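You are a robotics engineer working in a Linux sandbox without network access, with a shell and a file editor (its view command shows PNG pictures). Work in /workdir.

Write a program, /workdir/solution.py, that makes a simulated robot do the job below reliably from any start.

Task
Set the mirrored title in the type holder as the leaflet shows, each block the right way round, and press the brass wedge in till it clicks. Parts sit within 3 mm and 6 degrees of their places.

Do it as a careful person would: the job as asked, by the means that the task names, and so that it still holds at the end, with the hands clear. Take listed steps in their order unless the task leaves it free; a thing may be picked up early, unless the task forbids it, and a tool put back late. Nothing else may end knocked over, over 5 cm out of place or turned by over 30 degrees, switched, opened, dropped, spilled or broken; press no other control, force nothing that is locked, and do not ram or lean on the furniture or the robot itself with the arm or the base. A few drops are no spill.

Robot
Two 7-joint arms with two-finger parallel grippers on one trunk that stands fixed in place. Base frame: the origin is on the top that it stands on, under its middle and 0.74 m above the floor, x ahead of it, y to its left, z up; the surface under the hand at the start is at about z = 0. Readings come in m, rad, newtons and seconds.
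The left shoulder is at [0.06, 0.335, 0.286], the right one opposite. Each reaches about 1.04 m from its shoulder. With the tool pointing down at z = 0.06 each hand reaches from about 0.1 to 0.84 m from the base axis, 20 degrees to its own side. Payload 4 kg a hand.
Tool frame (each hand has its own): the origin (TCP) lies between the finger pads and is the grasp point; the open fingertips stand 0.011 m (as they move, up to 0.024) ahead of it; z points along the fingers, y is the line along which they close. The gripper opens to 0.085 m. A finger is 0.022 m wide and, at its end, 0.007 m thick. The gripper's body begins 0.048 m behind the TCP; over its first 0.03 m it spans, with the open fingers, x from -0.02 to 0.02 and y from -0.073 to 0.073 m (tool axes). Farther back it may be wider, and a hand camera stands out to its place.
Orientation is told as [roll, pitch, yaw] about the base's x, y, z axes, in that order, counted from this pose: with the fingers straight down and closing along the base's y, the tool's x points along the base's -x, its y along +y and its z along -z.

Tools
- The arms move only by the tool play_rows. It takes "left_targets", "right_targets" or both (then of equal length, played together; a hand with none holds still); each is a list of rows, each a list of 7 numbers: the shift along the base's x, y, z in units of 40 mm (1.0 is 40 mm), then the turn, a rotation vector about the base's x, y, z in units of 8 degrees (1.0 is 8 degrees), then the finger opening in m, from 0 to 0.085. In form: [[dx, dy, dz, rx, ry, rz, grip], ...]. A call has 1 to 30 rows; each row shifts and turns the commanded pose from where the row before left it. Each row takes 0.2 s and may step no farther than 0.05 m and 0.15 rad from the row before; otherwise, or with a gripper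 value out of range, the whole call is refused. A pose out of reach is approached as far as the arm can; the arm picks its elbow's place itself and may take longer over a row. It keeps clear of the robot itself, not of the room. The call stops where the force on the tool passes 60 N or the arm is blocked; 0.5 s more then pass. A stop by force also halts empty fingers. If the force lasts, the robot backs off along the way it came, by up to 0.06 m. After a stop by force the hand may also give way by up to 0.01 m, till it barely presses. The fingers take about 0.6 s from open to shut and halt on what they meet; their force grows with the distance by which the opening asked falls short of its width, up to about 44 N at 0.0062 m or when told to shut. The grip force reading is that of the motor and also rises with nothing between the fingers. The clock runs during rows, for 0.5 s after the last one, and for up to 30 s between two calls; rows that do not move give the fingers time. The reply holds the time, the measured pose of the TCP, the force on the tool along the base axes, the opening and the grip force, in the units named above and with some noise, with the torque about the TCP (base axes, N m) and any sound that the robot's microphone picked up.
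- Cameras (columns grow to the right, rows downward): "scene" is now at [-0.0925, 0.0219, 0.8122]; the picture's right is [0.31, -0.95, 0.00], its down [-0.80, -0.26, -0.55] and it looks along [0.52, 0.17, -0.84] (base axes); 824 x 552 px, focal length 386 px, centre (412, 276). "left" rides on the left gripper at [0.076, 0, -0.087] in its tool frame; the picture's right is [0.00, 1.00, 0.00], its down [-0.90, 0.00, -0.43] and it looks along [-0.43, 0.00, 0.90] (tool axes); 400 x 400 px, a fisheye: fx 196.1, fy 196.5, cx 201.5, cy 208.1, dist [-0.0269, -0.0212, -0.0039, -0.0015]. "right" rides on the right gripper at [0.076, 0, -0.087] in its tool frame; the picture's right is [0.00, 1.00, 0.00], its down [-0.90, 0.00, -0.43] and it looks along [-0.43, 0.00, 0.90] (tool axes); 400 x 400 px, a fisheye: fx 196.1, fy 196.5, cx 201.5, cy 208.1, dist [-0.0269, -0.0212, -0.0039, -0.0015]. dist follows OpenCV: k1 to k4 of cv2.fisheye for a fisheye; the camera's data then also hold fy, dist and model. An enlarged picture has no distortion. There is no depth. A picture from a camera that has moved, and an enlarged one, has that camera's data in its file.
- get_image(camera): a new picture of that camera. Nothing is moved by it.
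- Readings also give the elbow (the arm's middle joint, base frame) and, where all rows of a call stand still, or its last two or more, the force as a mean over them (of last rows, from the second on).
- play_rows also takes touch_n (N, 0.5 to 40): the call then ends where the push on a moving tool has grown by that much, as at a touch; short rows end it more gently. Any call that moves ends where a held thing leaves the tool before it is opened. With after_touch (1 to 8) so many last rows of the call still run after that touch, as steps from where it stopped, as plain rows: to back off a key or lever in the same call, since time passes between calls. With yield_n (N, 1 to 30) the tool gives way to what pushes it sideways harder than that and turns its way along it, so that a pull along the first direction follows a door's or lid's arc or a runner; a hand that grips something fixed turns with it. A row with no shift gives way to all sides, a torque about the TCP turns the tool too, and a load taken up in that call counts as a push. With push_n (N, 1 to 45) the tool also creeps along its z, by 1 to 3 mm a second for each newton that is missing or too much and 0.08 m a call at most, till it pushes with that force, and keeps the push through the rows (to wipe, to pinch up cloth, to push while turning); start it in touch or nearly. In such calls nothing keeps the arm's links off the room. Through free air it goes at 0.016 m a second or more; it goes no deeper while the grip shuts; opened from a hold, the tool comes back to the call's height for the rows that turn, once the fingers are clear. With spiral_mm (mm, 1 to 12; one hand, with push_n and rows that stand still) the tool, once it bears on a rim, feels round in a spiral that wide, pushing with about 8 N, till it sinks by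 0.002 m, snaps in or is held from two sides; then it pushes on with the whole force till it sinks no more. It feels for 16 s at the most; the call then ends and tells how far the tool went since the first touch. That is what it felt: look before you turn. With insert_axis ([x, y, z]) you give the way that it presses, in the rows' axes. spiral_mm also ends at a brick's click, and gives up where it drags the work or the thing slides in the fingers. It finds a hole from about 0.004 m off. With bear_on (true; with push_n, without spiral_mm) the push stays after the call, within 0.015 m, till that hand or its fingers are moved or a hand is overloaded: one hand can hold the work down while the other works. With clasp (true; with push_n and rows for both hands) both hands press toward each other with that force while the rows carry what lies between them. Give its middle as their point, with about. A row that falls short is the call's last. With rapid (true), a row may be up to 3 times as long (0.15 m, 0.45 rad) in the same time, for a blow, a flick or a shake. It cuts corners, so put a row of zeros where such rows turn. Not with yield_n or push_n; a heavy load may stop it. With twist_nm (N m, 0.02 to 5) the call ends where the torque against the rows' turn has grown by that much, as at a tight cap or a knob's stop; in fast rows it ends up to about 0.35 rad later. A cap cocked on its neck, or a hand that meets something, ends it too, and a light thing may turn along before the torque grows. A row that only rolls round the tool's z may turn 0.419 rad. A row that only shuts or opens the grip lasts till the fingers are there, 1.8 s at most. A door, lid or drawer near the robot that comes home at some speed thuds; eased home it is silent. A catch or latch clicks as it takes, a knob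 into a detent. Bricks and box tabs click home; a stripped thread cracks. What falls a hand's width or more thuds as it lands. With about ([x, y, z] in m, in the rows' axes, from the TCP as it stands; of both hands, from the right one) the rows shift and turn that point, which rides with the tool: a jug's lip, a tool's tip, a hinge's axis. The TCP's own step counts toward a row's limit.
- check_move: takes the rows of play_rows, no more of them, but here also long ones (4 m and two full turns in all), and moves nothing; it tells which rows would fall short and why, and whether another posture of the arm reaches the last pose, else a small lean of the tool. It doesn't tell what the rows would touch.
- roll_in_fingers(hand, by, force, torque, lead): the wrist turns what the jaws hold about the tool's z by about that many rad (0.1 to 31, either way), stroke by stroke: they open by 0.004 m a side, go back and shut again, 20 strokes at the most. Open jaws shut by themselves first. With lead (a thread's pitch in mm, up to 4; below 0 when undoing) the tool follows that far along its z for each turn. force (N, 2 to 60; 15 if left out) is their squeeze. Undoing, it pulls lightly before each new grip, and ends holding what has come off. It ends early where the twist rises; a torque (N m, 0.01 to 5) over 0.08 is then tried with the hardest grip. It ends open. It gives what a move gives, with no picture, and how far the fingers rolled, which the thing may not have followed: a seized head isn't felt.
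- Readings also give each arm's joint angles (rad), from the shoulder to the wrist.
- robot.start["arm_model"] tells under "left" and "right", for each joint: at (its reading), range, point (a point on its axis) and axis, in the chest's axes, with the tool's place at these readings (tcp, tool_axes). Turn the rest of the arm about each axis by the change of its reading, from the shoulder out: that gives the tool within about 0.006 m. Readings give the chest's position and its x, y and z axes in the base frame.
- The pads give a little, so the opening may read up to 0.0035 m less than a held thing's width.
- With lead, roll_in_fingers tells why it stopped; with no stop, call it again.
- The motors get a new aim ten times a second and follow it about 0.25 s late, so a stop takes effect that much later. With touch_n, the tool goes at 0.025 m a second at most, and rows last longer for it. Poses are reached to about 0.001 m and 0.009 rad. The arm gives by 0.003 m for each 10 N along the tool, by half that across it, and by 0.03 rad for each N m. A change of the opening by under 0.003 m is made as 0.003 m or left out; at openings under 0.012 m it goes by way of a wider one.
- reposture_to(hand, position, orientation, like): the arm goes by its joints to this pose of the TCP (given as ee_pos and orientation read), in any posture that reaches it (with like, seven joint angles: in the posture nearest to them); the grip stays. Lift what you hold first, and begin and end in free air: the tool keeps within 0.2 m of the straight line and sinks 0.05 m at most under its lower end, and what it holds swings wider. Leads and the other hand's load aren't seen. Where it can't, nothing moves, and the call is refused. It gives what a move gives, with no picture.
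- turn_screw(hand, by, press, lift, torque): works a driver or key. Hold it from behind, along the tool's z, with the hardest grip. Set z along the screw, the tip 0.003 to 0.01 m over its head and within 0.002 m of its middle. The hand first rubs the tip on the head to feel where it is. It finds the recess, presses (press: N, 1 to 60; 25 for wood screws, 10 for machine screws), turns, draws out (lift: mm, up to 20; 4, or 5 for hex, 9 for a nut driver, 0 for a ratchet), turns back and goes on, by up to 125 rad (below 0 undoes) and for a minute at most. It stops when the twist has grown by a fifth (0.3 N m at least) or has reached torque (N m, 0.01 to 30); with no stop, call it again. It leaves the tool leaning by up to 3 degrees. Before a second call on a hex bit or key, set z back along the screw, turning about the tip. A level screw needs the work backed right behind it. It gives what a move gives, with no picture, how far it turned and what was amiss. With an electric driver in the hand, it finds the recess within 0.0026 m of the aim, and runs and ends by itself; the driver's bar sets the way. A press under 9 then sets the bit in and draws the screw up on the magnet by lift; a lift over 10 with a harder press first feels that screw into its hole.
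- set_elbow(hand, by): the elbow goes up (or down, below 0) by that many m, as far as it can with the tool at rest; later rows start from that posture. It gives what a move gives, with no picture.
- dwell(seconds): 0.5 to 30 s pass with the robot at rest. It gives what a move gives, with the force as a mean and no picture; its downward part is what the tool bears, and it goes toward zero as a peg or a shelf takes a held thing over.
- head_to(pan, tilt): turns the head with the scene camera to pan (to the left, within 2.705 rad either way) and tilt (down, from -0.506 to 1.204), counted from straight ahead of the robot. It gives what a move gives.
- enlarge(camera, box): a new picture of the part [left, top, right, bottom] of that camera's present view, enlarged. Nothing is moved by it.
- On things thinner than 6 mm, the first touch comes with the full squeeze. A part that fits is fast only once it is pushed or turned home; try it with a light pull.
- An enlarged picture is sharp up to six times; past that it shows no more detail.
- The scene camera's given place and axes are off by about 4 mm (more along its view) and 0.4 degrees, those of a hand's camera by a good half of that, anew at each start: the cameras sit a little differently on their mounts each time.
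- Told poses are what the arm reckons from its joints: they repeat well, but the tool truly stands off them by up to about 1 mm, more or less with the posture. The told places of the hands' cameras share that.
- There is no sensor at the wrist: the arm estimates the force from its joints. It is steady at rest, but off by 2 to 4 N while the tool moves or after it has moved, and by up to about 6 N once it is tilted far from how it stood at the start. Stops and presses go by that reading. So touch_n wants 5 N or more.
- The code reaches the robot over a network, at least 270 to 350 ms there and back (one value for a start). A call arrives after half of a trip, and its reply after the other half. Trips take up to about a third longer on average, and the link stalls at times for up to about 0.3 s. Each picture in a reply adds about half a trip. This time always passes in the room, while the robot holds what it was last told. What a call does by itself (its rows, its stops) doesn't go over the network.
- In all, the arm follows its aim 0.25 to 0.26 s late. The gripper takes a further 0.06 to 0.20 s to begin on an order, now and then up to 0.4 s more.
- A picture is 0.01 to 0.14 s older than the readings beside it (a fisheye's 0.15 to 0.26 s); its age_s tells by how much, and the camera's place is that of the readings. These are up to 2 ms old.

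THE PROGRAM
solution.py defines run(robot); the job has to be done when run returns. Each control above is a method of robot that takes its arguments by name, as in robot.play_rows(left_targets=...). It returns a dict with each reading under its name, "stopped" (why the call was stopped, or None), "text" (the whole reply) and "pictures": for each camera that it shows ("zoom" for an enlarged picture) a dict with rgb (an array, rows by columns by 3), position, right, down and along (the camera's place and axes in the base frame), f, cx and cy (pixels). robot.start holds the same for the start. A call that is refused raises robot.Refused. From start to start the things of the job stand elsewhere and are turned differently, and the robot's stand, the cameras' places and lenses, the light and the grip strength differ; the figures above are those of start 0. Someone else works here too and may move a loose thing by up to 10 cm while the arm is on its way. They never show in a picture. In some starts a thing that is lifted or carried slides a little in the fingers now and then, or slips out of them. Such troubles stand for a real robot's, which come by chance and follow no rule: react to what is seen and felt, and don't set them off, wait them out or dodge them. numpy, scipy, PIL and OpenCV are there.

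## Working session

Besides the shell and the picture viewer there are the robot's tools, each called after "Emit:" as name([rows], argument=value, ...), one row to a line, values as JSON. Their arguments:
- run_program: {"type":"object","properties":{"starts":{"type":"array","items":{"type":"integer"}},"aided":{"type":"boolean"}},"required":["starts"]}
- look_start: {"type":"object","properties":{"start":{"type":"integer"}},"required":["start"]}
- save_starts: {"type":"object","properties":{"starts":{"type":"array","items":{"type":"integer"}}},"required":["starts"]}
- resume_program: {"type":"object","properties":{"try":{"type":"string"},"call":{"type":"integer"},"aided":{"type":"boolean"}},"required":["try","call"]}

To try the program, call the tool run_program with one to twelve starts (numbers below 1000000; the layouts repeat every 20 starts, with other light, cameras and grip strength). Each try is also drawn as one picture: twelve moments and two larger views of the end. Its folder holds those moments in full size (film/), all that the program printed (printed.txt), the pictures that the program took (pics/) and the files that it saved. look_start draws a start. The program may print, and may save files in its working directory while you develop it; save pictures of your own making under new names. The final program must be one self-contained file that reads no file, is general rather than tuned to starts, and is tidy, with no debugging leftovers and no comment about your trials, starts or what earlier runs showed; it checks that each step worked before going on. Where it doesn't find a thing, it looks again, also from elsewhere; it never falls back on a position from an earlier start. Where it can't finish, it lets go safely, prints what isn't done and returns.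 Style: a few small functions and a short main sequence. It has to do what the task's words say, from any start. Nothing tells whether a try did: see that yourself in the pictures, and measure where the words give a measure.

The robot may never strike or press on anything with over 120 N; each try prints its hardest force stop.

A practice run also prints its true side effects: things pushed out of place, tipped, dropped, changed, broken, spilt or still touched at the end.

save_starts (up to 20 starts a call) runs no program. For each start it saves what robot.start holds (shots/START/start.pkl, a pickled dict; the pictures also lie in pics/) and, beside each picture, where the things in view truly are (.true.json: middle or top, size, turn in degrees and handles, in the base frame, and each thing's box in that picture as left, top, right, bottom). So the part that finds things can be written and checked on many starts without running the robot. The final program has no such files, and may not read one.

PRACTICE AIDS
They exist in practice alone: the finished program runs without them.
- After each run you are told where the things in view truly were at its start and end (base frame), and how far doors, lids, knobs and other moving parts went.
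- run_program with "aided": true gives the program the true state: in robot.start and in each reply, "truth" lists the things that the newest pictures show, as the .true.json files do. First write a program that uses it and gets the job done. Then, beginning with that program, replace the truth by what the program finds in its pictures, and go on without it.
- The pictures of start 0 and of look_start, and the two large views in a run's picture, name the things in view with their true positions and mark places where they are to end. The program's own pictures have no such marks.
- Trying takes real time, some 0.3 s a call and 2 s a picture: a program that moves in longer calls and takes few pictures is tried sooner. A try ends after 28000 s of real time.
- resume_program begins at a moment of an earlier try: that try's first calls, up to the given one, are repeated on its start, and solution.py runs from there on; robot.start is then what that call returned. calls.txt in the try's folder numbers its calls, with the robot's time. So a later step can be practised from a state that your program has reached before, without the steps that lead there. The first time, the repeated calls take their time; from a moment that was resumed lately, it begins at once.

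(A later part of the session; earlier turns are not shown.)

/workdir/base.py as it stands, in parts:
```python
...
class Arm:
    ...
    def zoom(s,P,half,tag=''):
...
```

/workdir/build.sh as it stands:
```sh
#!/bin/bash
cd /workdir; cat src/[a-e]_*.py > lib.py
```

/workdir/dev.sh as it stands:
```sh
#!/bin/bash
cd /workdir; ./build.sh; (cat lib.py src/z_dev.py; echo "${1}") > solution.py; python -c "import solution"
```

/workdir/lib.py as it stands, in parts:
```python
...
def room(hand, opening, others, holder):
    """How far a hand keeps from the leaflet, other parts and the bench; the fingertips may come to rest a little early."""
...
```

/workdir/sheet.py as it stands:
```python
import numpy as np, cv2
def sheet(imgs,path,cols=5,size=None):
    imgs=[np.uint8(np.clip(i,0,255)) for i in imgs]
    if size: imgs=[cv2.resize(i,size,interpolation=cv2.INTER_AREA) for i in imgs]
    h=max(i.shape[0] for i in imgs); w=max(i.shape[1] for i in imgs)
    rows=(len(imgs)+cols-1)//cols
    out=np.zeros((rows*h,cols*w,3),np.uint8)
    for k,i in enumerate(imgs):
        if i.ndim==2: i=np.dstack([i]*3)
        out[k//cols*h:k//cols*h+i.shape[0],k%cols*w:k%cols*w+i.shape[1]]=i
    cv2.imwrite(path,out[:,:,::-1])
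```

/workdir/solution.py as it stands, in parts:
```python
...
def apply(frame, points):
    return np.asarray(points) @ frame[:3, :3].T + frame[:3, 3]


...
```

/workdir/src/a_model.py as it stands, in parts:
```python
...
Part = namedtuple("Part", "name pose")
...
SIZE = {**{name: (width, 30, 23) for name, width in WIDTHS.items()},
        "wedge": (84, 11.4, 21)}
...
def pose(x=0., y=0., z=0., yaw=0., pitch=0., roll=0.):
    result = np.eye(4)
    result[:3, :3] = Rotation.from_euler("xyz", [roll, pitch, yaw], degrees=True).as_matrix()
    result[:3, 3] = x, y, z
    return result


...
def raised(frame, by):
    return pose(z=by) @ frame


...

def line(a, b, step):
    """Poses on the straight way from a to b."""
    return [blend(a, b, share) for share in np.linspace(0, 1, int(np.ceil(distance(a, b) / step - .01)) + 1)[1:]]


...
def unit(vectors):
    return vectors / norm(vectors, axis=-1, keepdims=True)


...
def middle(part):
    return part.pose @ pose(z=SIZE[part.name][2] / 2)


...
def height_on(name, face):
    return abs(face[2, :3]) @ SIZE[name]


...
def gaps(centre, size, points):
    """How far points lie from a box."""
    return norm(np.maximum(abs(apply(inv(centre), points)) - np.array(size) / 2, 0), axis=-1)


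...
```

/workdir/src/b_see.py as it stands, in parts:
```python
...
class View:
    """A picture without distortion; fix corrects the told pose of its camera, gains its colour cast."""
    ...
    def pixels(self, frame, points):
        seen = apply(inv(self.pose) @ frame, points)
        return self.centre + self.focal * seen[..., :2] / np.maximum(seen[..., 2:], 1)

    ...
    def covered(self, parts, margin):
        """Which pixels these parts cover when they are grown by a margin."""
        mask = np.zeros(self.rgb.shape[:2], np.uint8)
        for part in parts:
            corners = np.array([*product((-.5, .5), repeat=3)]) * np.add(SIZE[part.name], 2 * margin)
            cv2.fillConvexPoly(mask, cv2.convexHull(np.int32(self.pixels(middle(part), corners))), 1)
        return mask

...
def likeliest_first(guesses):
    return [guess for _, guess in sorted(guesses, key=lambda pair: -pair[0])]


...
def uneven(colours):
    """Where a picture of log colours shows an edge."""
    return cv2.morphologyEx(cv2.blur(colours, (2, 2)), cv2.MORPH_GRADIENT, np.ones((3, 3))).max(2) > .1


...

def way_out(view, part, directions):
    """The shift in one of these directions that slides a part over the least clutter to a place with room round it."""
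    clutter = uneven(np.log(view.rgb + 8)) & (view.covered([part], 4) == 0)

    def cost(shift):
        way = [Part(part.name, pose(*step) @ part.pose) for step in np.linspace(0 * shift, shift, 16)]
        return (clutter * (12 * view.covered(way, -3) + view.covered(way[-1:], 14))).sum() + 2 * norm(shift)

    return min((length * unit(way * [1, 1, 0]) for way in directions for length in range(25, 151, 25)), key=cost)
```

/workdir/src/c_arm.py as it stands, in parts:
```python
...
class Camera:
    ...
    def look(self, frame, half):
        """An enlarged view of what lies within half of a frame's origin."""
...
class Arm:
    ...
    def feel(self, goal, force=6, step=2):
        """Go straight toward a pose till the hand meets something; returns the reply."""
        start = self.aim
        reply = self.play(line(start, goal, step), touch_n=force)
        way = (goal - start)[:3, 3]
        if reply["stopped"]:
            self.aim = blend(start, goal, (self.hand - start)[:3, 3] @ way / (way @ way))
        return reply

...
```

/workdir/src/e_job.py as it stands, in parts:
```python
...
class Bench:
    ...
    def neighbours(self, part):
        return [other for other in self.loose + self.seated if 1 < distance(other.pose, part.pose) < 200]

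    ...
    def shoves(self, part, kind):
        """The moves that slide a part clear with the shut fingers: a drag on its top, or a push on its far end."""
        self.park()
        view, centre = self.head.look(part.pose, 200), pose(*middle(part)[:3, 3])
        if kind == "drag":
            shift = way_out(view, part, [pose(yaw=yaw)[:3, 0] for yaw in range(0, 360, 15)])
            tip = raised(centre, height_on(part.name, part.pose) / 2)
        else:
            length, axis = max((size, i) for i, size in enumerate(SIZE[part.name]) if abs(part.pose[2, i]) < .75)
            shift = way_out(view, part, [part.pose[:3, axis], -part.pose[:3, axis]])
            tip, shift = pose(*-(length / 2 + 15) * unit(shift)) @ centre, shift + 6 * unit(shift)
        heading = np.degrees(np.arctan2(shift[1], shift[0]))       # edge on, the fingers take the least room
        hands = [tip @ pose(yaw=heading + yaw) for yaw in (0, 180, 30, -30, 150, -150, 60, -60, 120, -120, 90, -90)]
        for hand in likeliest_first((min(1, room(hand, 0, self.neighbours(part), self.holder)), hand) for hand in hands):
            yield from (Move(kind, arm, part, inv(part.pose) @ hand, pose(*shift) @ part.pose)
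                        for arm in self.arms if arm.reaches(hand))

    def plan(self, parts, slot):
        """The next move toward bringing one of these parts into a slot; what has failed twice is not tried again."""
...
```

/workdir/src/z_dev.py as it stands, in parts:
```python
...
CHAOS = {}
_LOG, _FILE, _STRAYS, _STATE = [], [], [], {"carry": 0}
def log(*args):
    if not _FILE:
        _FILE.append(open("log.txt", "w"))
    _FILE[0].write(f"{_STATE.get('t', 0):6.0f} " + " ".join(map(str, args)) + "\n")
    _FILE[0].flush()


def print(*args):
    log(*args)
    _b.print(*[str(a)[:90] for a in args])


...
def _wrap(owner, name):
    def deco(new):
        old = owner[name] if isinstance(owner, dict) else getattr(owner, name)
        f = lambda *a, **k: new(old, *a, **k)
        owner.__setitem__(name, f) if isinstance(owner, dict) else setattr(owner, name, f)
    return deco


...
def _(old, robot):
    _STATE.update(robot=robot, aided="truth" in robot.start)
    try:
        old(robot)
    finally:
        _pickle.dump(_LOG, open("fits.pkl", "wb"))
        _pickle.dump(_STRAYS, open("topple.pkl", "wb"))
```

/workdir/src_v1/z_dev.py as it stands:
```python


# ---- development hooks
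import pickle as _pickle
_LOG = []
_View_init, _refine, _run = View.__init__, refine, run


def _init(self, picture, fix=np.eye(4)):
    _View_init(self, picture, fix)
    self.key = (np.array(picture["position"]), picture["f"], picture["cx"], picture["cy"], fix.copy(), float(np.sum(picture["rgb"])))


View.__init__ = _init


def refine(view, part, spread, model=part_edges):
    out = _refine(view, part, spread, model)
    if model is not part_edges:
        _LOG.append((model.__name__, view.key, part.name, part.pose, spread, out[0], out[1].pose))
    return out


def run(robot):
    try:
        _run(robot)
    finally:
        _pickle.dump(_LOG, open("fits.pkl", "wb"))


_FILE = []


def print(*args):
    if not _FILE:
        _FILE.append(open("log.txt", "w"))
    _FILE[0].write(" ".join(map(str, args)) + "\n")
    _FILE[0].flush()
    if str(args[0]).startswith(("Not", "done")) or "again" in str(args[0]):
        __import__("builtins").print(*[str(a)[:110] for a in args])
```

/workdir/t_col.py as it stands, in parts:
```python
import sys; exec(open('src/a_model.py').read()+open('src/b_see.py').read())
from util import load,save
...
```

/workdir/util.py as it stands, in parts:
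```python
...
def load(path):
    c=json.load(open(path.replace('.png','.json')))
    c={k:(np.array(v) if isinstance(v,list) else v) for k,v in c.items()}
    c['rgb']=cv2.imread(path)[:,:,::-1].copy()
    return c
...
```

```bash
cd /workdir; sed -i 's/^def line(a, b, step)/def straight(a, b, step)/' src/a_model.py; sed -i 's/self.play(line(/self.play(straight(/' src/c_arm.py; ./build.sh; cat dbg.py | head -60; ls runs/028_start30/pics | tail -5; awk '$2>695 && $2<780' runs/028_start30/calls.txt | head -40
```

```text
import glob, json, numpy as np, cv2, util
from lib import *
import lib
from sheet import sheet
np.set_printoptions(suppress=True,precision=2,linewidth=200)
NAMES=['Y','B','A','B','heart','L','R','I','G']
def truth(start):
    t=json.load(open(f'/workdir/shots/{start%20}/pics/000_scene.true.json'))['things']
    return parts_of(t)
def parts_of(t):
    out=[]; W={v:k for k,v in WIDTHS.items()}
    for x in t:
        if x['name']=='type block': out.append(Part(W[round(x['size'][0]*1000)],pose(x['centre'][0]*1000,x['centre'][1]*1000,x['foot_top_z'][0]*1000,x['yaw'])))
        if x['name']=='locking wedge': out.append(Part('wedge',pose(x['centre'][0]*1000,x['centre'][1]*1000,x['foot_top_z'][0]*1000,x['yaw']+90)))
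    return out
def six(f):
    e=Rotation.from_matrix(f[:3,:3]).as_euler('xyz',degrees=True)
    return np.r_[f[:3,3],e[::-1]]
def overlay(view,edges,frame,img=None,k=2,reach=.8):
    if img is None: img=cv2.resize(np.uint8(np.clip(view.rgb*1.3,0,255)),None,fx=k,fy=k,interpolation=cv2.INTER_CUBIC)
    pts,across,found,real=trace_edges(view,edges,frame,reach)
    px=view.pixels(frame,pts)
    slack = max(1, .35 * view.focal / distance(frame, view.pose))
    ok=real&(abs(((px-found)*across).sum(1))<slack)
    for p,o in zip(px,ok):
        cv2.circle(img,tuple(np.int32(np.round(((p+.5)*k-.5)*16))),16,(0,255,0) if o else (255,0,0),-1,cv2.LINE_AA,4)
    return img
def zooms(run):
    return [util.load(f) for f in sorted(glob.glob(f'/workdir/runs/{run}/pics/*zoom.png'))]
import pickle
def fits(run):
    pics={}
    for f in sorted(glob.glob(f'/workdir/runs/{run}/pics/*zoom.json')):
        c=json.load(open(f)); pics[f]=np.r_[np.array(c['position'])*1000,c['f'],c['cx'],c['cy']]
    out=[]
    for model,key,name,p0,spread,score,p1 in pickle.load(open(f'/workdir/runs/{run}/fits.pkl','rb')):
        k=np.r_[key[0]*1000,key[1:4]]
        c=sorted(pics,key=lambda f:np.abs(pics[f]-k).sum())[:6]
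        f=min(c,key=lambda f:abs(float(util.load(f.replace('.json','.png'))['rgb'].sum())-key[5]))
        out.append(dict(model=model,view=View({**util.load(f.replace('.json','.png')),'position':key[0]},key[4]),name=name,p0=p0,p1=p1,score=score,spread=spread,fix=key[4],file=f))
    return out
def topples(run):
    out=pickle.load(open(f'/workdir/runs/{run}/topple.pkl','rb'))
    for o in out:
        vs=[]
        for d in o['views']:
            v=View.__new__(View); v.__dict__.update(d); v.rgb=np.float32(v.rgb); vs.append(v)
        o['views']=vs; o['loose']=[Part(*p) for p in o['loose']]
    return out
807_right.png
811_zoom.json
811_zoom.png
814_zoom.json
814_zoom.png
328 697.0 s play_rows
329 697.2 s enlarge
330 699.8 s get_image
331 717.1 s play_rows
332 718.5 s play_rows
333 718.8 s enlarge
334 724.9 s enlarge
335 725.4 s check_move
336 730.0 s play_rows
337 734.8 s play_rows
338 736.3 s play_rows
339 737.7 s play_rows
340 741.7 s play_rows
341 743.5 s play_rows
342 743.8 s check_move
343 746.0 s play_rows
344 746.3 s enlarge
345 750.8 s play_rows
346 751.1 s enlarge
347 755.7 s play_rows
348 756.0 s enlarge
349 759.5 s get_image
350 770.3 s set_elbow
351 775.1 s play_rows
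352 776.3 s play_rows
353 776.6 s enlarge
```

```bash
cd /workdir; cat > t20.py <<'E'
import sys,re,ast
from dbg import *
ims=[]
for run in sys.argv[1:]:
    calls=[l.split() for l in open(f'runs/{run}/calls.txt')]
    for l in open(f'runs/{run}/log.txt'):
        m=re.match(r'\s*(\d+) PLAN (\w+) \w+ (push|drag) \S+ (\[.*?\])',l)
        if not m: continue
        t=float(m[1]); p=ast.literal_eval(m[4]); part=Part(m[2],pose(*p))
        best=None
        for c in calls:
            if c[-1]=='enlarge' and t-40<float(c[1])<=t+.5:
                for k in (0,):
                    f=f'runs/{run}/pics/{int(c[0]):03d}_zoom.png'
                    try: d=util.load(f)
                    except Exception as e: continue
                    if d['position'][2]>.6: best=d
        if best is None: continue
        v=View(best)
        img=np.uint8(np.clip(v.rgb*1.3,0,255)).copy()
        L,ax=max((s,i) for i,s in enumerate(SIZE[part.name]) if abs(part.pose[2,i])<.75)
        for dirs,col in (([pose(yaw=y)[:3,0] for y in range(0,360,15)],(255,0,0)),([part.pose[:3,ax],-part.pose[:3,ax]],(0,0,255))):
            s=way_out(v,part,dirs)
            cs=cv2.findContours(v.covered([Part(part.name,pose(*s)@part.pose)],0),0,1)[0]
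            cv2.drawContours(img,cs,-1,col,1)
        ims.append(cv2.resize(img,(400,400)))
sheet(ims[:12],'v/a.png',4)
print(len(ims))
E
python t20.py 028_start30 024_start24
```

```text
Traceback (most recent call last):
  File "/workdir/t20.py", line 27, in <module>
    sheet(ims[:12],'v/a.png',4)
    ~~~~~^^^^^^^^^^^^^^^^^^^^^^
  File "/workdir/sheet.py", line 5, in sheet
    h=max(i.shape[0] for i in imgs); w=max(i.shape[1] for i in imgs)
ValueError: max() iterable argument is empty
```

View /workdir/v/a.png

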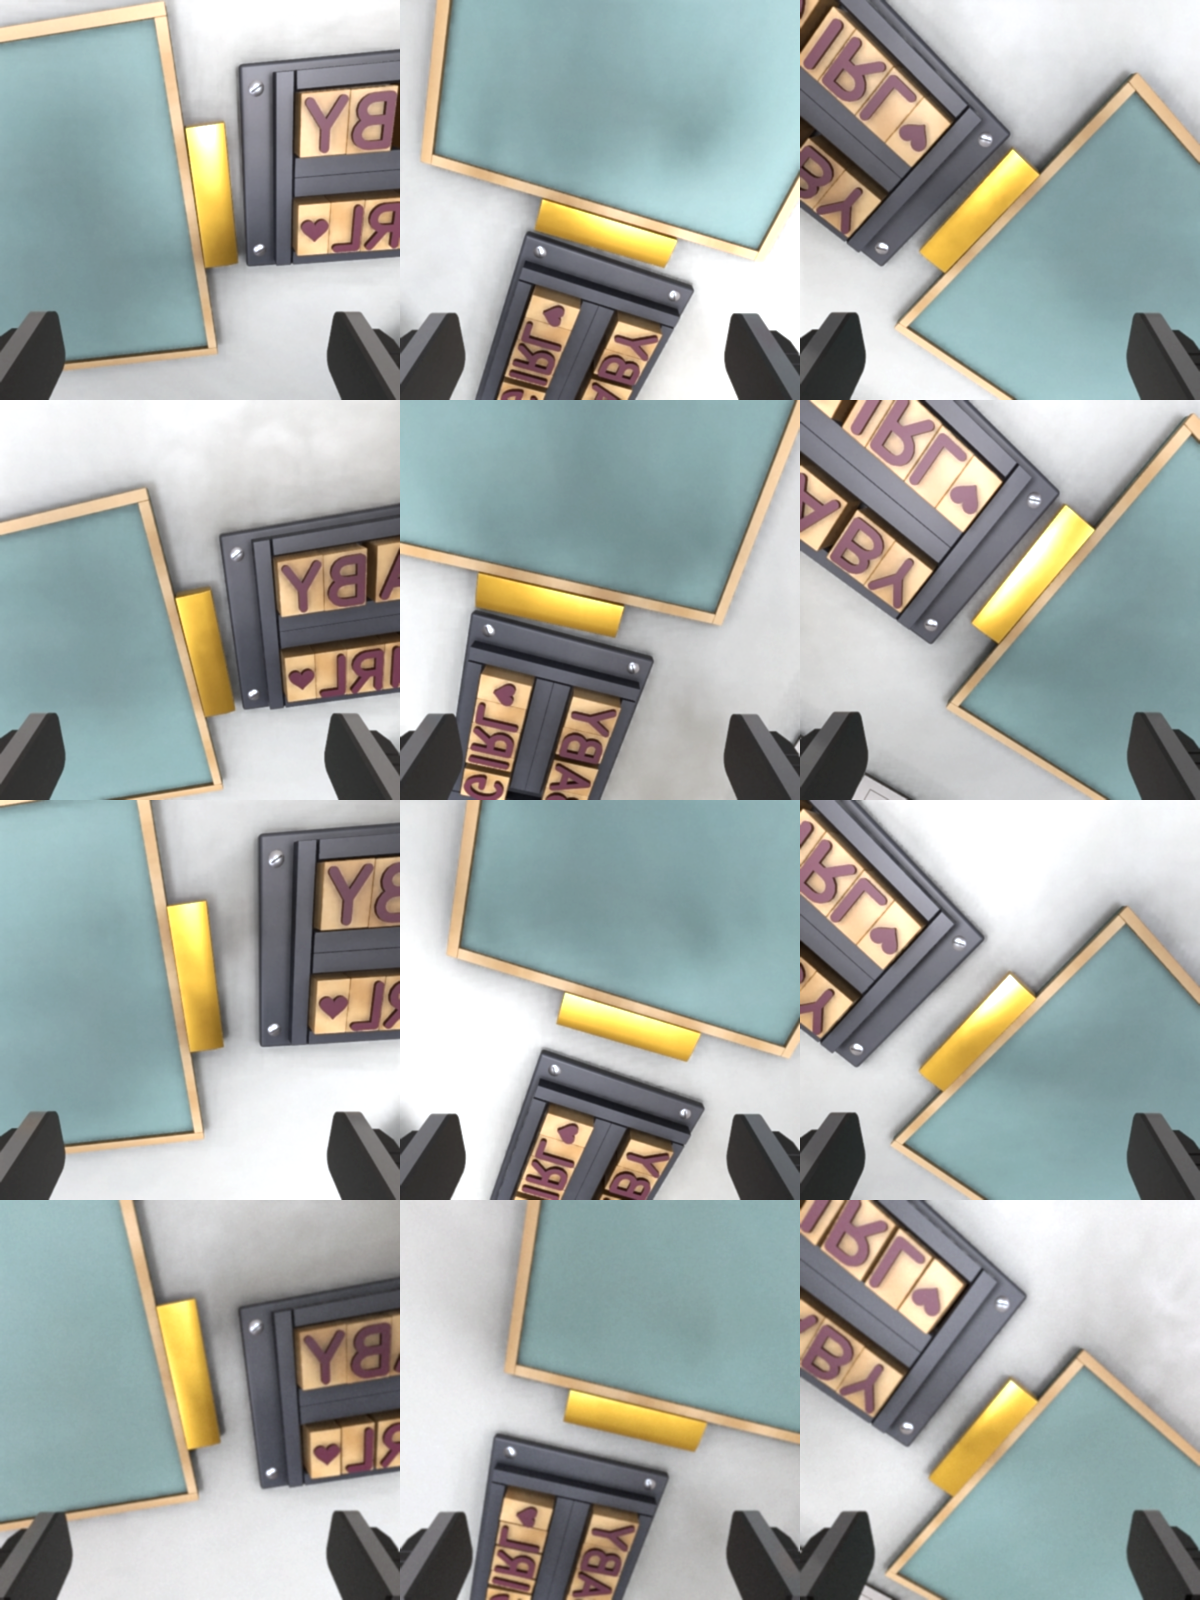

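```bash
cd /workdir; cat > t20.py <<'E'
import sys,re,ast
from dbg import *
ims=[]
for run in sys.argv[1:]:
    Z=[View(util.load(f.replace('.json','.png'))) for f in sorted(glob.glob(f'runs/{run}/pics/*zoom.json')) if json.load(open(f))['position'][2]>.6]
    log=open(f'runs/{run}/log.txt').read()
    fix=pose(*ast.literal_eval(re.findall(r'calibrate \[.*?\] (\[.*?\])',log)[-1]))
    for l in log.splitlines():
        m=re.match(r'\s*(\d+) PLAN (\w+) \w+ (push|drag) \S+ (\[.*?\])',l)
        if not m: continue
        p=ast.literal_eval(m[4]); part=Part(m[2],pose(*p))
        v=min(Z,key=lambda v:norm(v.pixels(part.pose,np.zeros((1,3)))[0]-np.array(v.rgb.shape[1::-1])/2))
        Z=[z for z in Z if z is not v]
        v.pose=v.pose@fix
        img=np.uint8(np.clip(v.rgb*1.3,0,255)).copy()
        L,ax=max((s,i) for i,s in enumerate(SIZE[part.name]) if abs(part.pose[2,i])<.75)
        for dirs,col in (([pose(yaw=y)[:3,0] for y in range(0,360,15)],(255,0,0)),([part.pose[:3,ax],-part.pose[:3,ax]],(0,0,255))):
            s=way_out(v,part,dirs)
            cs=cv2.findContours(v.covered([Part(part.name,pose(*s)@part.pose)],0),0,1)[0]
            cv2.drawContours(img,cs,-1,col,2)
        ims.append(cv2.resize(img,(300,300)))
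sheet(ims[::max(1,len(ims)//8)][:8],'v/a.png',4)
print(len(ims))
E
python t20.py 028_start30 024_start24 && echo ok
```

```text
25
ok
```

View /workdir/v/a.png

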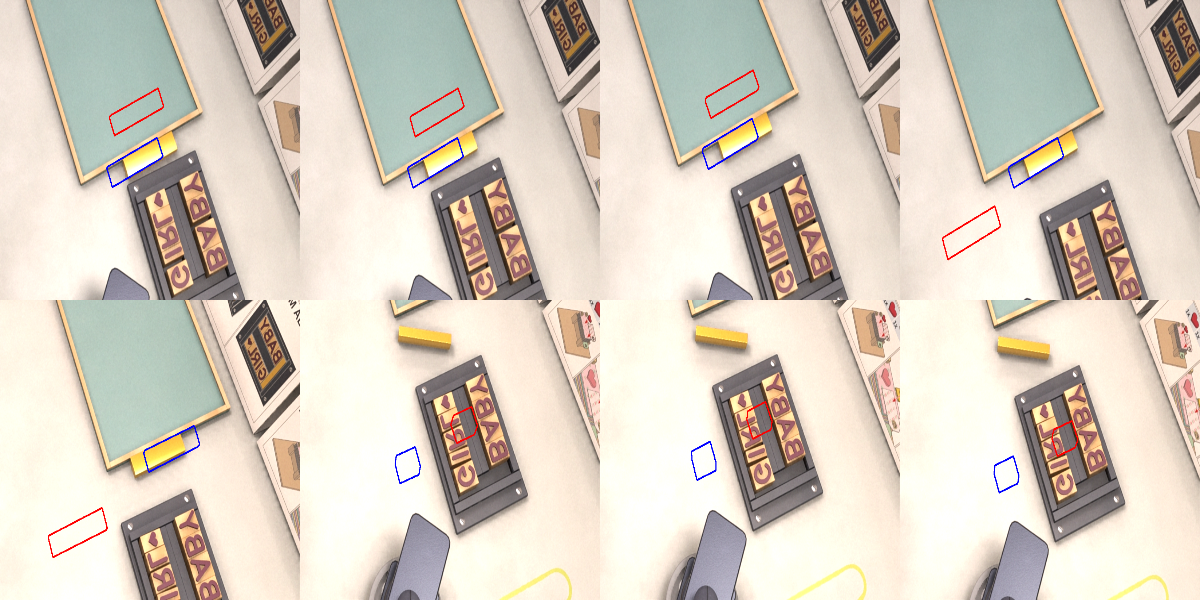

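```bash
cd /workdir; python - <<'E'
s=open('src/b_see.py').read()
i=s.index('def way_out(')
s=s[:i]+'''def way_out(view, part, directions):
    """The shift in one of these directions that slides a part over the least clutter to a place with room round it."""
    centre = middle(part)
    level = np.mgrid[-200:201:2, -200:201:2, 0:1].T[0] + centre[:3, 3]
    clutter = np.float32(uneven(np.log(view.rgb + 8)) & (view.covered([part], 1.5) == 0))
    clutter = cv2.remap(clutter, np.float32(view.pixels(pose(z=3), level)), None, cv2.INTER_LINEAR, borderValue=1)
    under, beside = (cv2.filter2D(clutter, -1, np.float32(gaps(centre, np.add(SIZE[part.name], grown), level) == 0))
                     for grown in (-8, 28))

    def cost(shift):
        x, y, _ = np.int32(np.linspace(0 * shift, shift, 30) / 2 + 100.5).T
        return 6 * under[y, x].max() + beside[y[-1], x[-1]] + norm(shift) / 2

    return min((length * unit(way * [1, 1, 0]) for way in directions for length in range(25, 151, 25)), key=cost)
'''
open('src/b_see.py','w').write(s)
E
./build.sh; grep -l "PLAN [A-Za-z]* [a-z]* \(push\|drag\)" runs/*/log.txt; python t20.py 028_start30 && echo ok
```

```text
runs/022_start22/log.txt
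runs/023_start32/log.txt
runs/023_start35/log.txt
runs/024_start23/log.txt
runs/024_start24/log.txt
runs/024_start30/log.txt
runs/024_start35/log.txt
runs/028_start30/log.txt
10
ok
```

View /workdir/v/a.png

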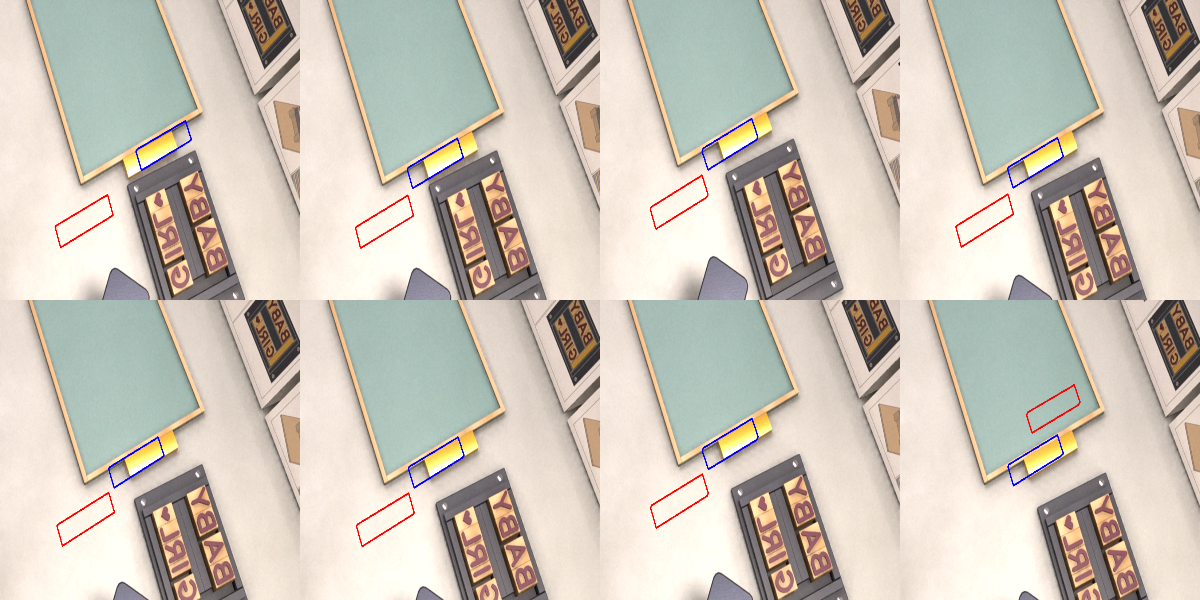

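```bash
cd /workdir; python - <<'E'
def sub(path, old, new):
    s=open(path).read(); assert s.count(old)==1,(path,old,s.count(old)); open(path,'w').write(s.replace(old,new))
s=open('src/e_job.py').read()
i=s.index('        if kind == "drag":\n            shift = way_out'); j=s.index('        for hand in likeliest_first((min(1, room(')
s=s[:i]+'''        length, axis = max((size, i) for i, size in enumerate(SIZE[part.name]) if abs(part.pose[2, i]) < .75)
        tip = pose(*middle(part)[:3, 3], np.degrees(np.arctan2(*part.pose[1::-1, axis])))
        if kind == "drag":
            shift = way_out(view, part, [pose(yaw=yaw) for yaw in range(0, 360, 15)])
            tip = raised(tip, height_on(part.name, part.pose) / 2)
        else:
            shift = way_out(view, part, [tip @ pose(yaw=yaw) for yaw in (0, 8, -8, 180, 172, -172)])
            tip, shift = tip @ pose(-(length / 2 + 15) * np.sign(shift @ tip[:3, 0])), shift + 6 * unit(shift)
        hands = [tip @ pose(yaw=yaw) for yaw in (0, 180, 30, -30, 150, -150, 60, -60, 120, -120, 90, -90)]
'''+s[j:]
s=s.replace("view, centre = self.head.look(part.pose, 200), pose(*middle(part)[:3, 3])","view = self.head.look(part.pose, 200)")
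open('src/e_job.py','w').write(s)
sub('src/b_see.py','''    return min((length * unit(way * [1, 1, 0]) for way in directions for length in range(25, 151, 25)), key=cost)''',
'''    return min((length * heading[:3, 0] for heading in headings for length in range(25, 151, 25)), key=cost)''')
sub('src/b_see.py','''def way_out(view, part, directions):
    """The shift in one of these directions that slides a part over the least clutter to a place with room round it."""''',
'''def way_out(view, part, headings):
    """The shift along one heading's x that slides a part over the least clutter to a place with room round it."""''')
s=open('t20.py').read()
s=s.replace("([pose(yaw=y)[:3,0] for y in range(0,360,15)],(255,0,0)),([part.pose[:3,ax],-part.pose[:3,ax]],(0,0,255))","([pose(yaw=y) for y in range(0,360,15)],(255,0,0)),([pose(yaw=y+np.degrees(np.arctan2(*part.pose[1::-1, ax]))) for y in (0,8,-8,180,172,-172)],(0,0,255))")
s=s.replace("ims[::max(1,len(ims)//8)][:8]","ims[::max(1,len(ims)//12)][:12]")
open('t20.py','w').write(s)
E
./build.sh; grep -c "PLAN [A-Za-z]* [a-z]* \(push\|drag\)" runs/02[2-8]*/log.txt | grep -v ":0"; python t20.py 028_start30 022_start22 023_start32 023_start35 024_start23 024_start30 024_start35 && echo ok
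```

```text
runs/022_start22/log.txt:1
runs/023_start32/log.txt:2
runs/023_start35/log.txt:19
runs/024_start23/log.txt:4
runs/024_start24/log.txt:15
runs/024_start30/log.txt:2
runs/024_start35/log.txt:1
runs/028_start30/log.txt:10
39
ok
```

View /workdir/v/a.png

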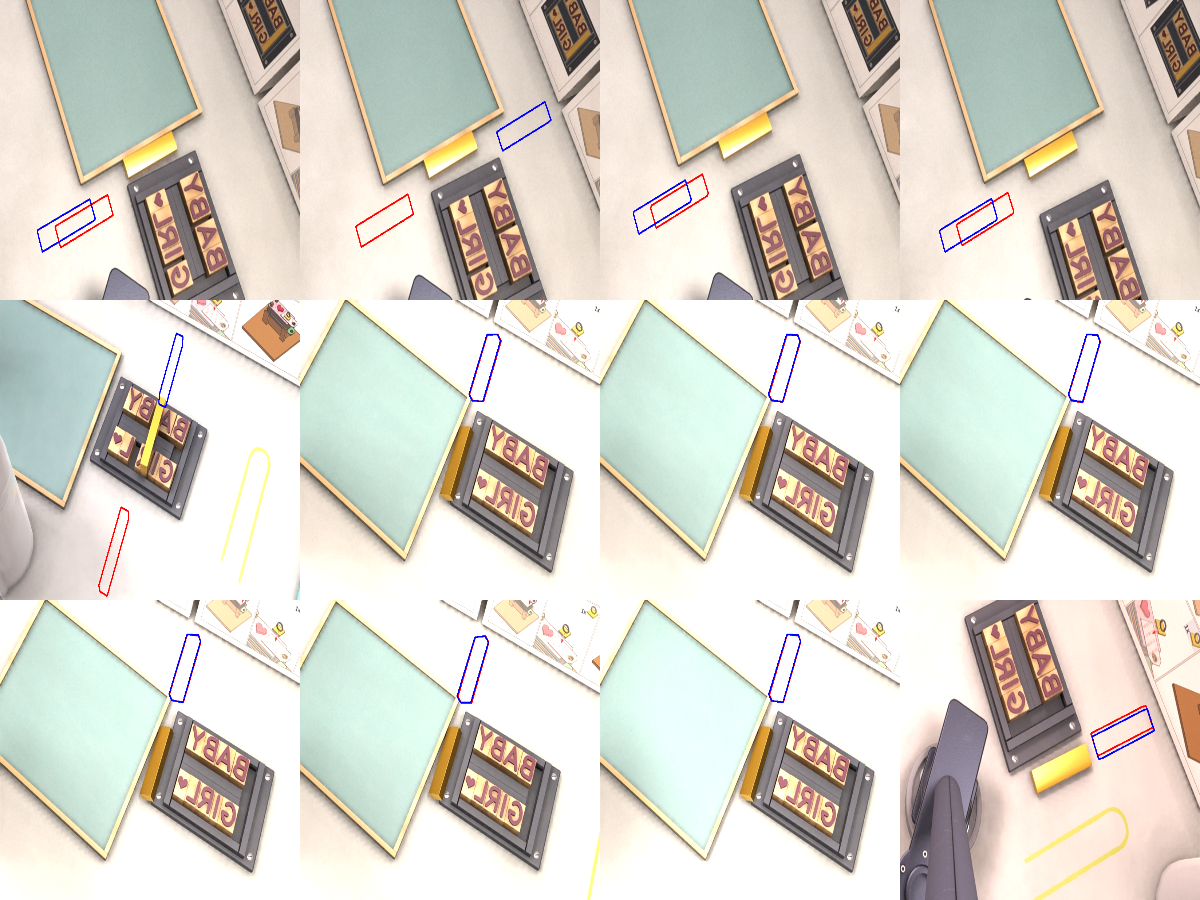

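```bash
cd /workdir; python - <<'E'
def sub(path, old, new):
    s=open(path).read(); assert s.count(old)>=1,(path,old,s.count(old)); open(path,'w').write(s.replace(old,new))
sub('src/b_see.py','def way_out(view, part, headings):','def way_out(view, part, holder, headings):')
sub('src/b_see.py','''        return 6 * under[y, x].max() + beside[y[-1], x[-1]] + norm(shift) / 2''',
'''        toward_leaflet = max(0, apply(inv(holder), centre[:3, 3] + shift)[1] - 40)
        return 6 * under[y, x].max() + beside[y[-1], x[-1]] + norm(shift) / 2 + 2 * toward_leaflet''')
sub('src/e_job.py','way_out(view, part, [','way_out(view, part, self.holder, [')
sub('src/e_job.py','''        for hand in likeliest_first((min(1, room(hand, 0, self.neighbours(part), self.holder)), hand) for hand in hands):''',
'''        rooms = [min(1, *(room(pose(*step) @ hand, 0, self.neighbours(part), self.holder) for step in (0 * shift, shift)))
                 for hand in hands]
        for hand in likeliest_first(zip(rooms, hands)):''')
E
tail -1 runs/028_start30/solution.py; tail -1 runs/024_start24/solution.py; tail -1 runs/023_start35/solution.py; ./dev.sh 'CHAOS.update(wedge=[35])'
```

```text
CHAOS.update(spread=True, wedge=[None,35])
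CHAOS.update(wedge=[35])
CHAOS.update(wedge=[35])
```

```bash
cd /workdir; cat >> src/z_dev.py <<'E'


@_wrap(globals(), "fill")
def _(old, bench, wanted):
    count = CHAOS.pop("seated", 0)
    if count:
        bench.seated = [Part(slot.name, bench.holder @ slot.pose) for slot in wanted[:count]]
    return old(bench, wanted)
E
./dev.sh 'CHAOS.update(seated=9)'; grep -n "CHAOS\|stray" runs/024_start24/log.txt | head -3; awk '$2>640 && $2<720' runs/024_start24/calls.txt | tail -22 | tr '\n' ';'; grep -n "CHAOS\|stray" runs/023_start35/log.txt | head -3
```

```text
34:   237    stray heart [([350.3, 124.0, 7.3, -89.8, -0.2, -0.0], np.float64(0.83))]
64:   414    stray G [([511.2, 313.0, 0.8, 168.5, 0.3, 0.1], np.float64(0.97))]
71:   486    stray G [([349.7, 124.2, 6.8, -89.6, -0.0, -0.1], np.float64(0.93))]
283 661.5 s play_rows;284 661.9 s enlarge;285 664.8 s get_image;286 681.7 s play_rows;287 682.1 s enlarge;288 685.1 s check_move;289 685.5 s check_move;290 685.8 s check_move;291 690.5 s play_rows;292 690.9 s enlarge;293 693.4 s play_rows;294 695.4 s play_rows;295 701.9 s play_rows;296 704.2 s play_rows;297 705.8 s play_rows;298 706.2 s check_move;299 709.1 s play_rows;300 709.4 s enlarge;301 714.1 s play_rows;302 714.4 s enlarge;303 719.1 s play_rows;304 719.5 s enlarge;35:   241    stray L [([155.4, 400.1, 0.6, 100.2, 1.2, -0.2], np.float64(0.86))]
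42:   313    stray L [([240.2, 154.8, 6.9, -44.4, -0.3, -0.0], np.float64(0.93))]
67:   471    stray G [([239.8, 154.9, 6.8, -44.3, -0.4, 0.2], np.float64(0.94))]
```

Emit:
resume_program(try="028_start30", call=330, aided=true)

```text
start 30: the program crashed; ended at 700 s after 0 calls; force stops 0; side effects: none; picture: runs/029_start30/film.png
truly, at the start (base frame, m): type block middle [0.287, 0.093, 0.018], turned 51.0 degrees; type block middle [0.376, 0.079, 0.018], turned 69.0 degrees; type block middle [0.367, 0.164, 0.018], turned -172.0 degrees; type block middle [0.24, 0.136, 0.018], turned -134.0 degrees; type block middle [0.326, 0.136, 0.018], turned -128.0 degrees; type block middle [0.413, 0.307, 0.012], turned -113.0 degrees; type block middle [0.279, 0.179, 0.018], turned 49.0 degrees; type block middle [0.335, 0.05, 0.018], turned -131.0 degrees; type block middle [0.477, 0.203, 0.012], turned -48.0 degrees; locking wedge middle [0.25, 0.052, 0.017], turned -132.0 degrees; leaflet middle [0.582, -0.031, 0.133], turned -135.0 degrees; type board middle [0.313, 0.122, 0.005], turned -132.0 degrees; leaflet middle [0.278, -0.335, 0.133], turned -135.0 degrees
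truly, at the end (base frame, m): type block middle [0.215, -0.051, 0.02], turned -135.0 degrees; type block middle [0.163, -0.103, 0.02], turned -135.0 degrees; type block middle [0.179, -0.087, 0.02], turned -135.0 degrees; type block middle [0.199, -0.066, 0.02], turned -135.0 degrees; type block middle [0.179, -0.01, 0.02], turned -135.0 degrees; type block middle [0.166, -0.022, 0.02], turned -135.0 degrees; type block middle [0.152, -0.036, 0.02], turned -135.0 degrees; type block middle [0.141, -0.047, 0.02], turned 45.0 degrees; type block middle [0.124, -0.064, 0.02], turned -135.0 degrees; locking wedge middle [0.227, 0.017, 0.006], turned -132.0 degrees; type board middle [0.314, 0.122, 0.005], turned -132.0 degrees; tie ribbon middle [0.048, -0.183, 0.001]; leaflet middle [0.582, -0.031, 0.133], turned -135.0 degrees; leaflet middle [0.278, -0.335, 0.133], turned -135.0 degrees
Traceback (most recent call last):
  File "solution.py", line 1239, in <lambda>
    f = lambda *a, **k: new(old, *a, **k)
                        ~~~^^^^^^^^^^^^^^
  File "solution.py", line 1385, in _
    old(robot)
    ~~~^^^^^^^
  File "solution.py", line 1195, in run
    bench = Bench(robot)
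  File "solution.py", line 839, in __init__
    self.arms = [Arm(robot, "right"), Arm(robot, "left")]
                                      ~~~^^^^^^^^^^^^^^^
  File "solution.py", line 598, in __init__
    self.camera = Camera(robot, side, robot.start["pictures"][side], lambda: self.hand)
                                      ~~~~~~~~~~~~~~~~~~~~~~~^^^^^^
KeyError: 'left'
```

```bash
cd /workdir; python - <<'E'
s=open('src/z_dev.py').read()
s=s.replace('''    _STATE.update(robot=robot, aided="truth" in robot.start)
''','''    _STATE.update(robot=robot, aided="truth" in robot.start)
    for side in "left", "right":
        if side not in robot.start["pictures"]:
            robot.start["pictures"][side] = robot.get_image(camera=side)["pictures"][side]
''')
open('src/z_dev.py','w').write(s)
E
./dev.sh 'CHAOS.update(seated=9)'
```

```text
(no output)
```

Emit:
resume_program(try="028_start30", call=330, aided=true)

```text
start 30: the program ran to its end; ended at 2648 s after 818 calls; force stops 0; side effects: none; picture: runs/030_start30/film.png
truly, at the start (base frame, m): type block middle [0.287, 0.093, 0.018], turned 51.0 degrees; type block middle [0.376, 0.079, 0.018], turned 69.0 degrees; type block middle [0.367, 0.164, 0.018], turned -172.0 degrees; type block middle [0.24, 0.136, 0.018], turned -134.0 degrees; type block middle [0.326, 0.136, 0.018], turned -128.0 degrees; type block middle [0.413, 0.307, 0.012], turned -113.0 degrees; type block middle [0.279, 0.179, 0.018], turned 49.0 degrees; type block middle [0.335, 0.05, 0.018], turned -131.0 degrees; type block middle [0.477, 0.203, 0.012], turned -48.0 degrees; locking wedge middle [0.25, 0.052, 0.017], turned -132.0 degrees; leaflet middle [0.582, -0.031, 0.133], turned -135.0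 degrees; type board middle [0.313, 0.122, 0.005], turned -132.0 degrees; leaflet middle [0.278, -0.335, 0.133], turned -135.0 degrees
truly, at the end (base frame, m): type block middle [0.215, -0.05, 0.02], turned -135.0 degrees; type block middle [0.166, -0.099, 0.02], turned -135.0 degrees; type block middle [0.183, -0.083, 0.02], turned -135.0 degrees; type block middle [0.199, -0.066, 0.02], turned -135.0 degrees; type block middle [0.179, -0.01, 0.02], turned -135.0 degrees; type block middle [0.166, -0.022, 0.02], turned -135.0 degrees; type block middle [0.152, -0.036, 0.02], turned -135.0 degrees; type block middle [0.141, -0.047, 0.02], turned 45.0 degrees; type block middle [0.127, -0.061, 0.02], turned -135.0 degrees; locking wedge middle [0.133, -0.093, 0.019], turned -135.0 degrees; leaflet middle [0.278, -0.335, 0.133], turned -135.0 degrees
the fingers did not get hold of wedge; trying again
the fingers did not get hold of wedge; trying again
the fingers did not get hold of wedge; trying again
wedge is no longer where it was; trying again
wedge is no longer where it was; trying again
done
```

```bash
cd /workdir; grep -v "seated\|lumps" runs/030_start30/log.txt | cut -c1-200 | sed 's/np.float64//g' | tail -75
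```

```text
  1862    elbow out left 229 [275.9, 103.5, 54.9, 45.1, 0.1, -0.2]
  1867    elbow out left 300 [276.0, 104.0, 15.5, 45.2, 0.1, -0.2]
  1869    elbow out left 306 [277.4, 103.4, 7.4, 45.1, 0.1, -0.2]
  1869    feel 6 [1.8, -0.8, -1.2] None 
  1870    elbow out left 300 [277.4, 104.6, 8.7, 45.2, 0.0, -0.2]
  1874    elbow out left 301 [297.4, 126.4, 8.9, 45.2, 0.1, -0.2]
  1874    feel 15 [-0.2, 0.4, -1.2] None 
  1876    elbow out left 219 [297.6, 126.4, 9.0, 45.2, 0.0, -0.2]
  1878    elbow out left 220 [297.4, 126.4, 8.8, 45.2, 0.0, -0.2]
  1878    elbow out left 220 [297.5, 126.4, 8.8, 45.2, 0.0, -0.2]
  1880    elbow out left 221 [297.8, 126.5, 108.5, 45.2, 0.0, -0.3]
  1930    stray wedge [([342.4, 156.5, 12.3, 45.2, -0.3, -92.2], (0.73))]
  1949 PLAN wedge left push 21.4 [342.4, 156.5, 12.3, 45.2, -0.3, -92.2] -> [317.7, 137.8, 12.3, 45.2, -0.3, -92.2] leans 0 0 cpu 0
  1967    feel 6 [0.9, -0.6, -2.1] None 
  1968    elbow out left 151 [375.8, 203.8, 8.2, 45.1, 0.3, -0.1]
  1972    elbow out left 159 [352.5, 184.7, 8.8, 45.1, 0.3, -0.2]
  1972    feel 15 [2.1, -0.8, -1.6] None 
  2025    stray wedge [([322.4, 137.7, 11.7, 45.2, 0.1, -89.6], (0.75))]
  2044 PLAN wedge left drag 21.1 [322.4, 137.7, 11.7, 45.2, 0.1, -89.6] -> [346.5, 144.2, 11.7, 45.2, 0.1, -89.6] leans 0 0 cpu 0
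  2060    elbow out left 184 [314.9, 145.0, 24.0, 45.4, 0.2, -0.2]
  2062    elbow out left 183 [314.9, 144.8, 17.5, 45.4, 0.1, -0.2]
  2062    feel 6 [-0.0, -0.3, 9.8] stopped in row 5 (left hand):  
  2063    elbow out left 183 [315.0, 144.8, 17.5, 45.4, 0.0, -0.2]
  2066    elbow out left 189 [337.9, 150.9, 17.3, 45.3, 0.2, -0.2]
  2066    feel 15 [-1.2, -0.7, 1.3] None 
  2068    elbow out left 167 [338.0, 151.0, 17.3, 45.3, 0.1, -0.2]
  2069    elbow out left 157 [338.1, 151.0, 17.3, 45.3, 0.2, -0.2]
  2070    elbow out left 157 [338.1, 151.0, 17.3, 45.3, 0.2, -0.2]
  2072    elbow out left 173 [339.3, 151.5, 109.9, 45.4, 0.1, -0.4]
  2098    stray wedge [([345.2, 143.4, 12.0, 45.5, 0.1, -91.5], (0.77))]
  2120 PLAN wedge left push 21.3 [345.2, 143.4, 12.0, 45.5, 0.1, -91.5] -> [363.6, 168.3, 12.0, 45.5, 0.1, -91.5] leans 0 0 cpu 0
  2132    elbow out left 193 [298.1, 109.8, 56.7, 45.9, 0.0, 0.1]
  2137    elbow out left 239 [298.1, 110.2, 16.2, 45.9, 0.1, 0.1]
  2138    elbow out left 247 [298.4, 109.9, 8.7, 45.9, 0.0, 0.1]
  2138    feel 6 [0.6, -0.2, -0.0] None 
  2140    elbow out left 248 [298.0, 109.9, 10.2, 45.9, 0.0, 0.1]
  2144    elbow out left 250 [318.0, 135.6, 10.5, 45.9, 0.0, 0.1]
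  2144    feel 15 [1.8, 0.6, 0.3] None 
  2146    elbow out left 190 [318.0, 135.5, 10.6, 45.9, 0.0, 0.1]
  2147    elbow out left 191 [317.8, 135.5, 10.4, 45.9, 0.0, 0.1]
  2148    elbow out left 191 [317.9, 135.5, 10.5, 45.9, 0.0, 0.1]
  2149    elbow out left 195 [317.6, 135.3, 110.4, 45.9, -0.1, -0.3]
  2198    stray wedge [([364.2, 164.5, 11.3, -134.2, 0.0, 91.3], (0.77))]
  2217 PLAN wedge left shift 21.0 [364.2, 164.5, 11.3, -134.2, 0.0, 91.3] -> [265.3, 95.3, 44.9, 65.0, -90.0, 69.9] leans 45 45 cpu 1
  2229    hover [-1.6, -0.1, 0.3, -0.0, -0.1, -0.0]
  2234    feel 8 [-0.2, 0.5, -0.1] None 
  2249    feel 6 [0.3, 0.3, 10.4] stopped in row 12 (left hand): 
  2265    elbow out left 224 [135.4, 610.0, 279.9, -105.0, 0.1, 0.5]
  2266    elbow out left 221 [135.3, 610.1, 279.9, -105.0, -0.2, 0.0]
  2280    stray wedge [([264.8, 94.6, 47.7, 123.1, -90.0, 10.6], (0.78))]
  2303 PLAN wedge right shift 11.4 [264.8, 94.6, 47.7, 123.1, -90.0, 10.6] -> [315.7, 172.9, 44.8, 65.0, -90.0, -20.1] leans 0 0 cpu 1
  2309    hover [-0.9, -1.1, 0.6, 0.3, -0.1, -2.3]
  2313    feel 8 [-0.4, -0.3, -0.3] None 
  2325    feel 6 [0.1, 0.1, 10.1] stopped in row 12 (right hand) 
  2343    stray wedge [([316.5, 173.5, 47.7, -128.6, -89.9, 172.4], (0.9))]
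  2363 PLAN wedge left shift 11.4 [316.5, 173.5, 47.7, -128.6, -89.9, 172.4] -> [279.8, 80.7, 2.9, -90.1, -0.0, -0.0] leans 45 45 cpu 0
  2377 wedge is no longer where it was; trying again
  2402    stray wedge [([316.5, 173.5, 47.3, -117.2, -89.8, 161.5], (0.89))]
  2423 PLAN wedge left shift 11.4 [316.5, 173.5, 47.3, -117.2, -89.8, 161.5] -> [272.7, 87.8, 2.9, -90.1, -0.0, -0.0] leans 45 45 cpu 0
  2435 wedge is no longer where it was; trying again
  2461    stray wedge [([316.5, 173.7, 47.5, -125.8, -89.9, 170.4], (0.89))]
  2482 PLAN wedge left shift 11.4 [316.5, 173.7, 47.5, -125.8, -89.9, 170.4] -> [279.8, 80.7, 2.9, -135.1, -0.0, 0.0] leans 45 45 cpu 0
  2496    hover [0.7, 0.4, -0.8, 0.1, 0.0, 0.3]
  2502    feel 8 [0.1, -0.7, -0.1] None 
  2517    feel 6 [-0.4, -0.5, 11.4] stopped in row 11 (left hand): 
  2532    elbow out left 242 [135.0, 610.7, 280.2, -104.8, 0.1, 0.2]
  2533    elbow out left 241 [134.2, 610.1, 279.8, -104.9, 0.1, 0.0]
  2549    stray wedge [([278.9, 79.8, 5.9, -135.1, 0.2, -0.2], (0.75))]
  2549 PLAN wedge right set 11.4 [278.9, 79.8, 5.9, 44.9, -0.2, 0.2] -> [133.6, -92.9, 8.0, -45.1, -0.0, -0.0] leans 0 0 cpu 0
  2568    hover [0.4, 0.3, 0.2, -0.2, 0.0, 0.0]
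  2573    feel 8 [0.1, -0.0, 0.7] None 
  2580    grip wedge 0.95 [-0.1, -0.0, -1.0, -0.0, 0.6, 0.0]
  2585    feel 6 [0.1, -0.7, 4.1] stopped in row 14 (right hand) 
  2618    feel 30 [0.0, 0.5, 16.0] stopped in row 19 (right hand) SNAP
  2637 done
```

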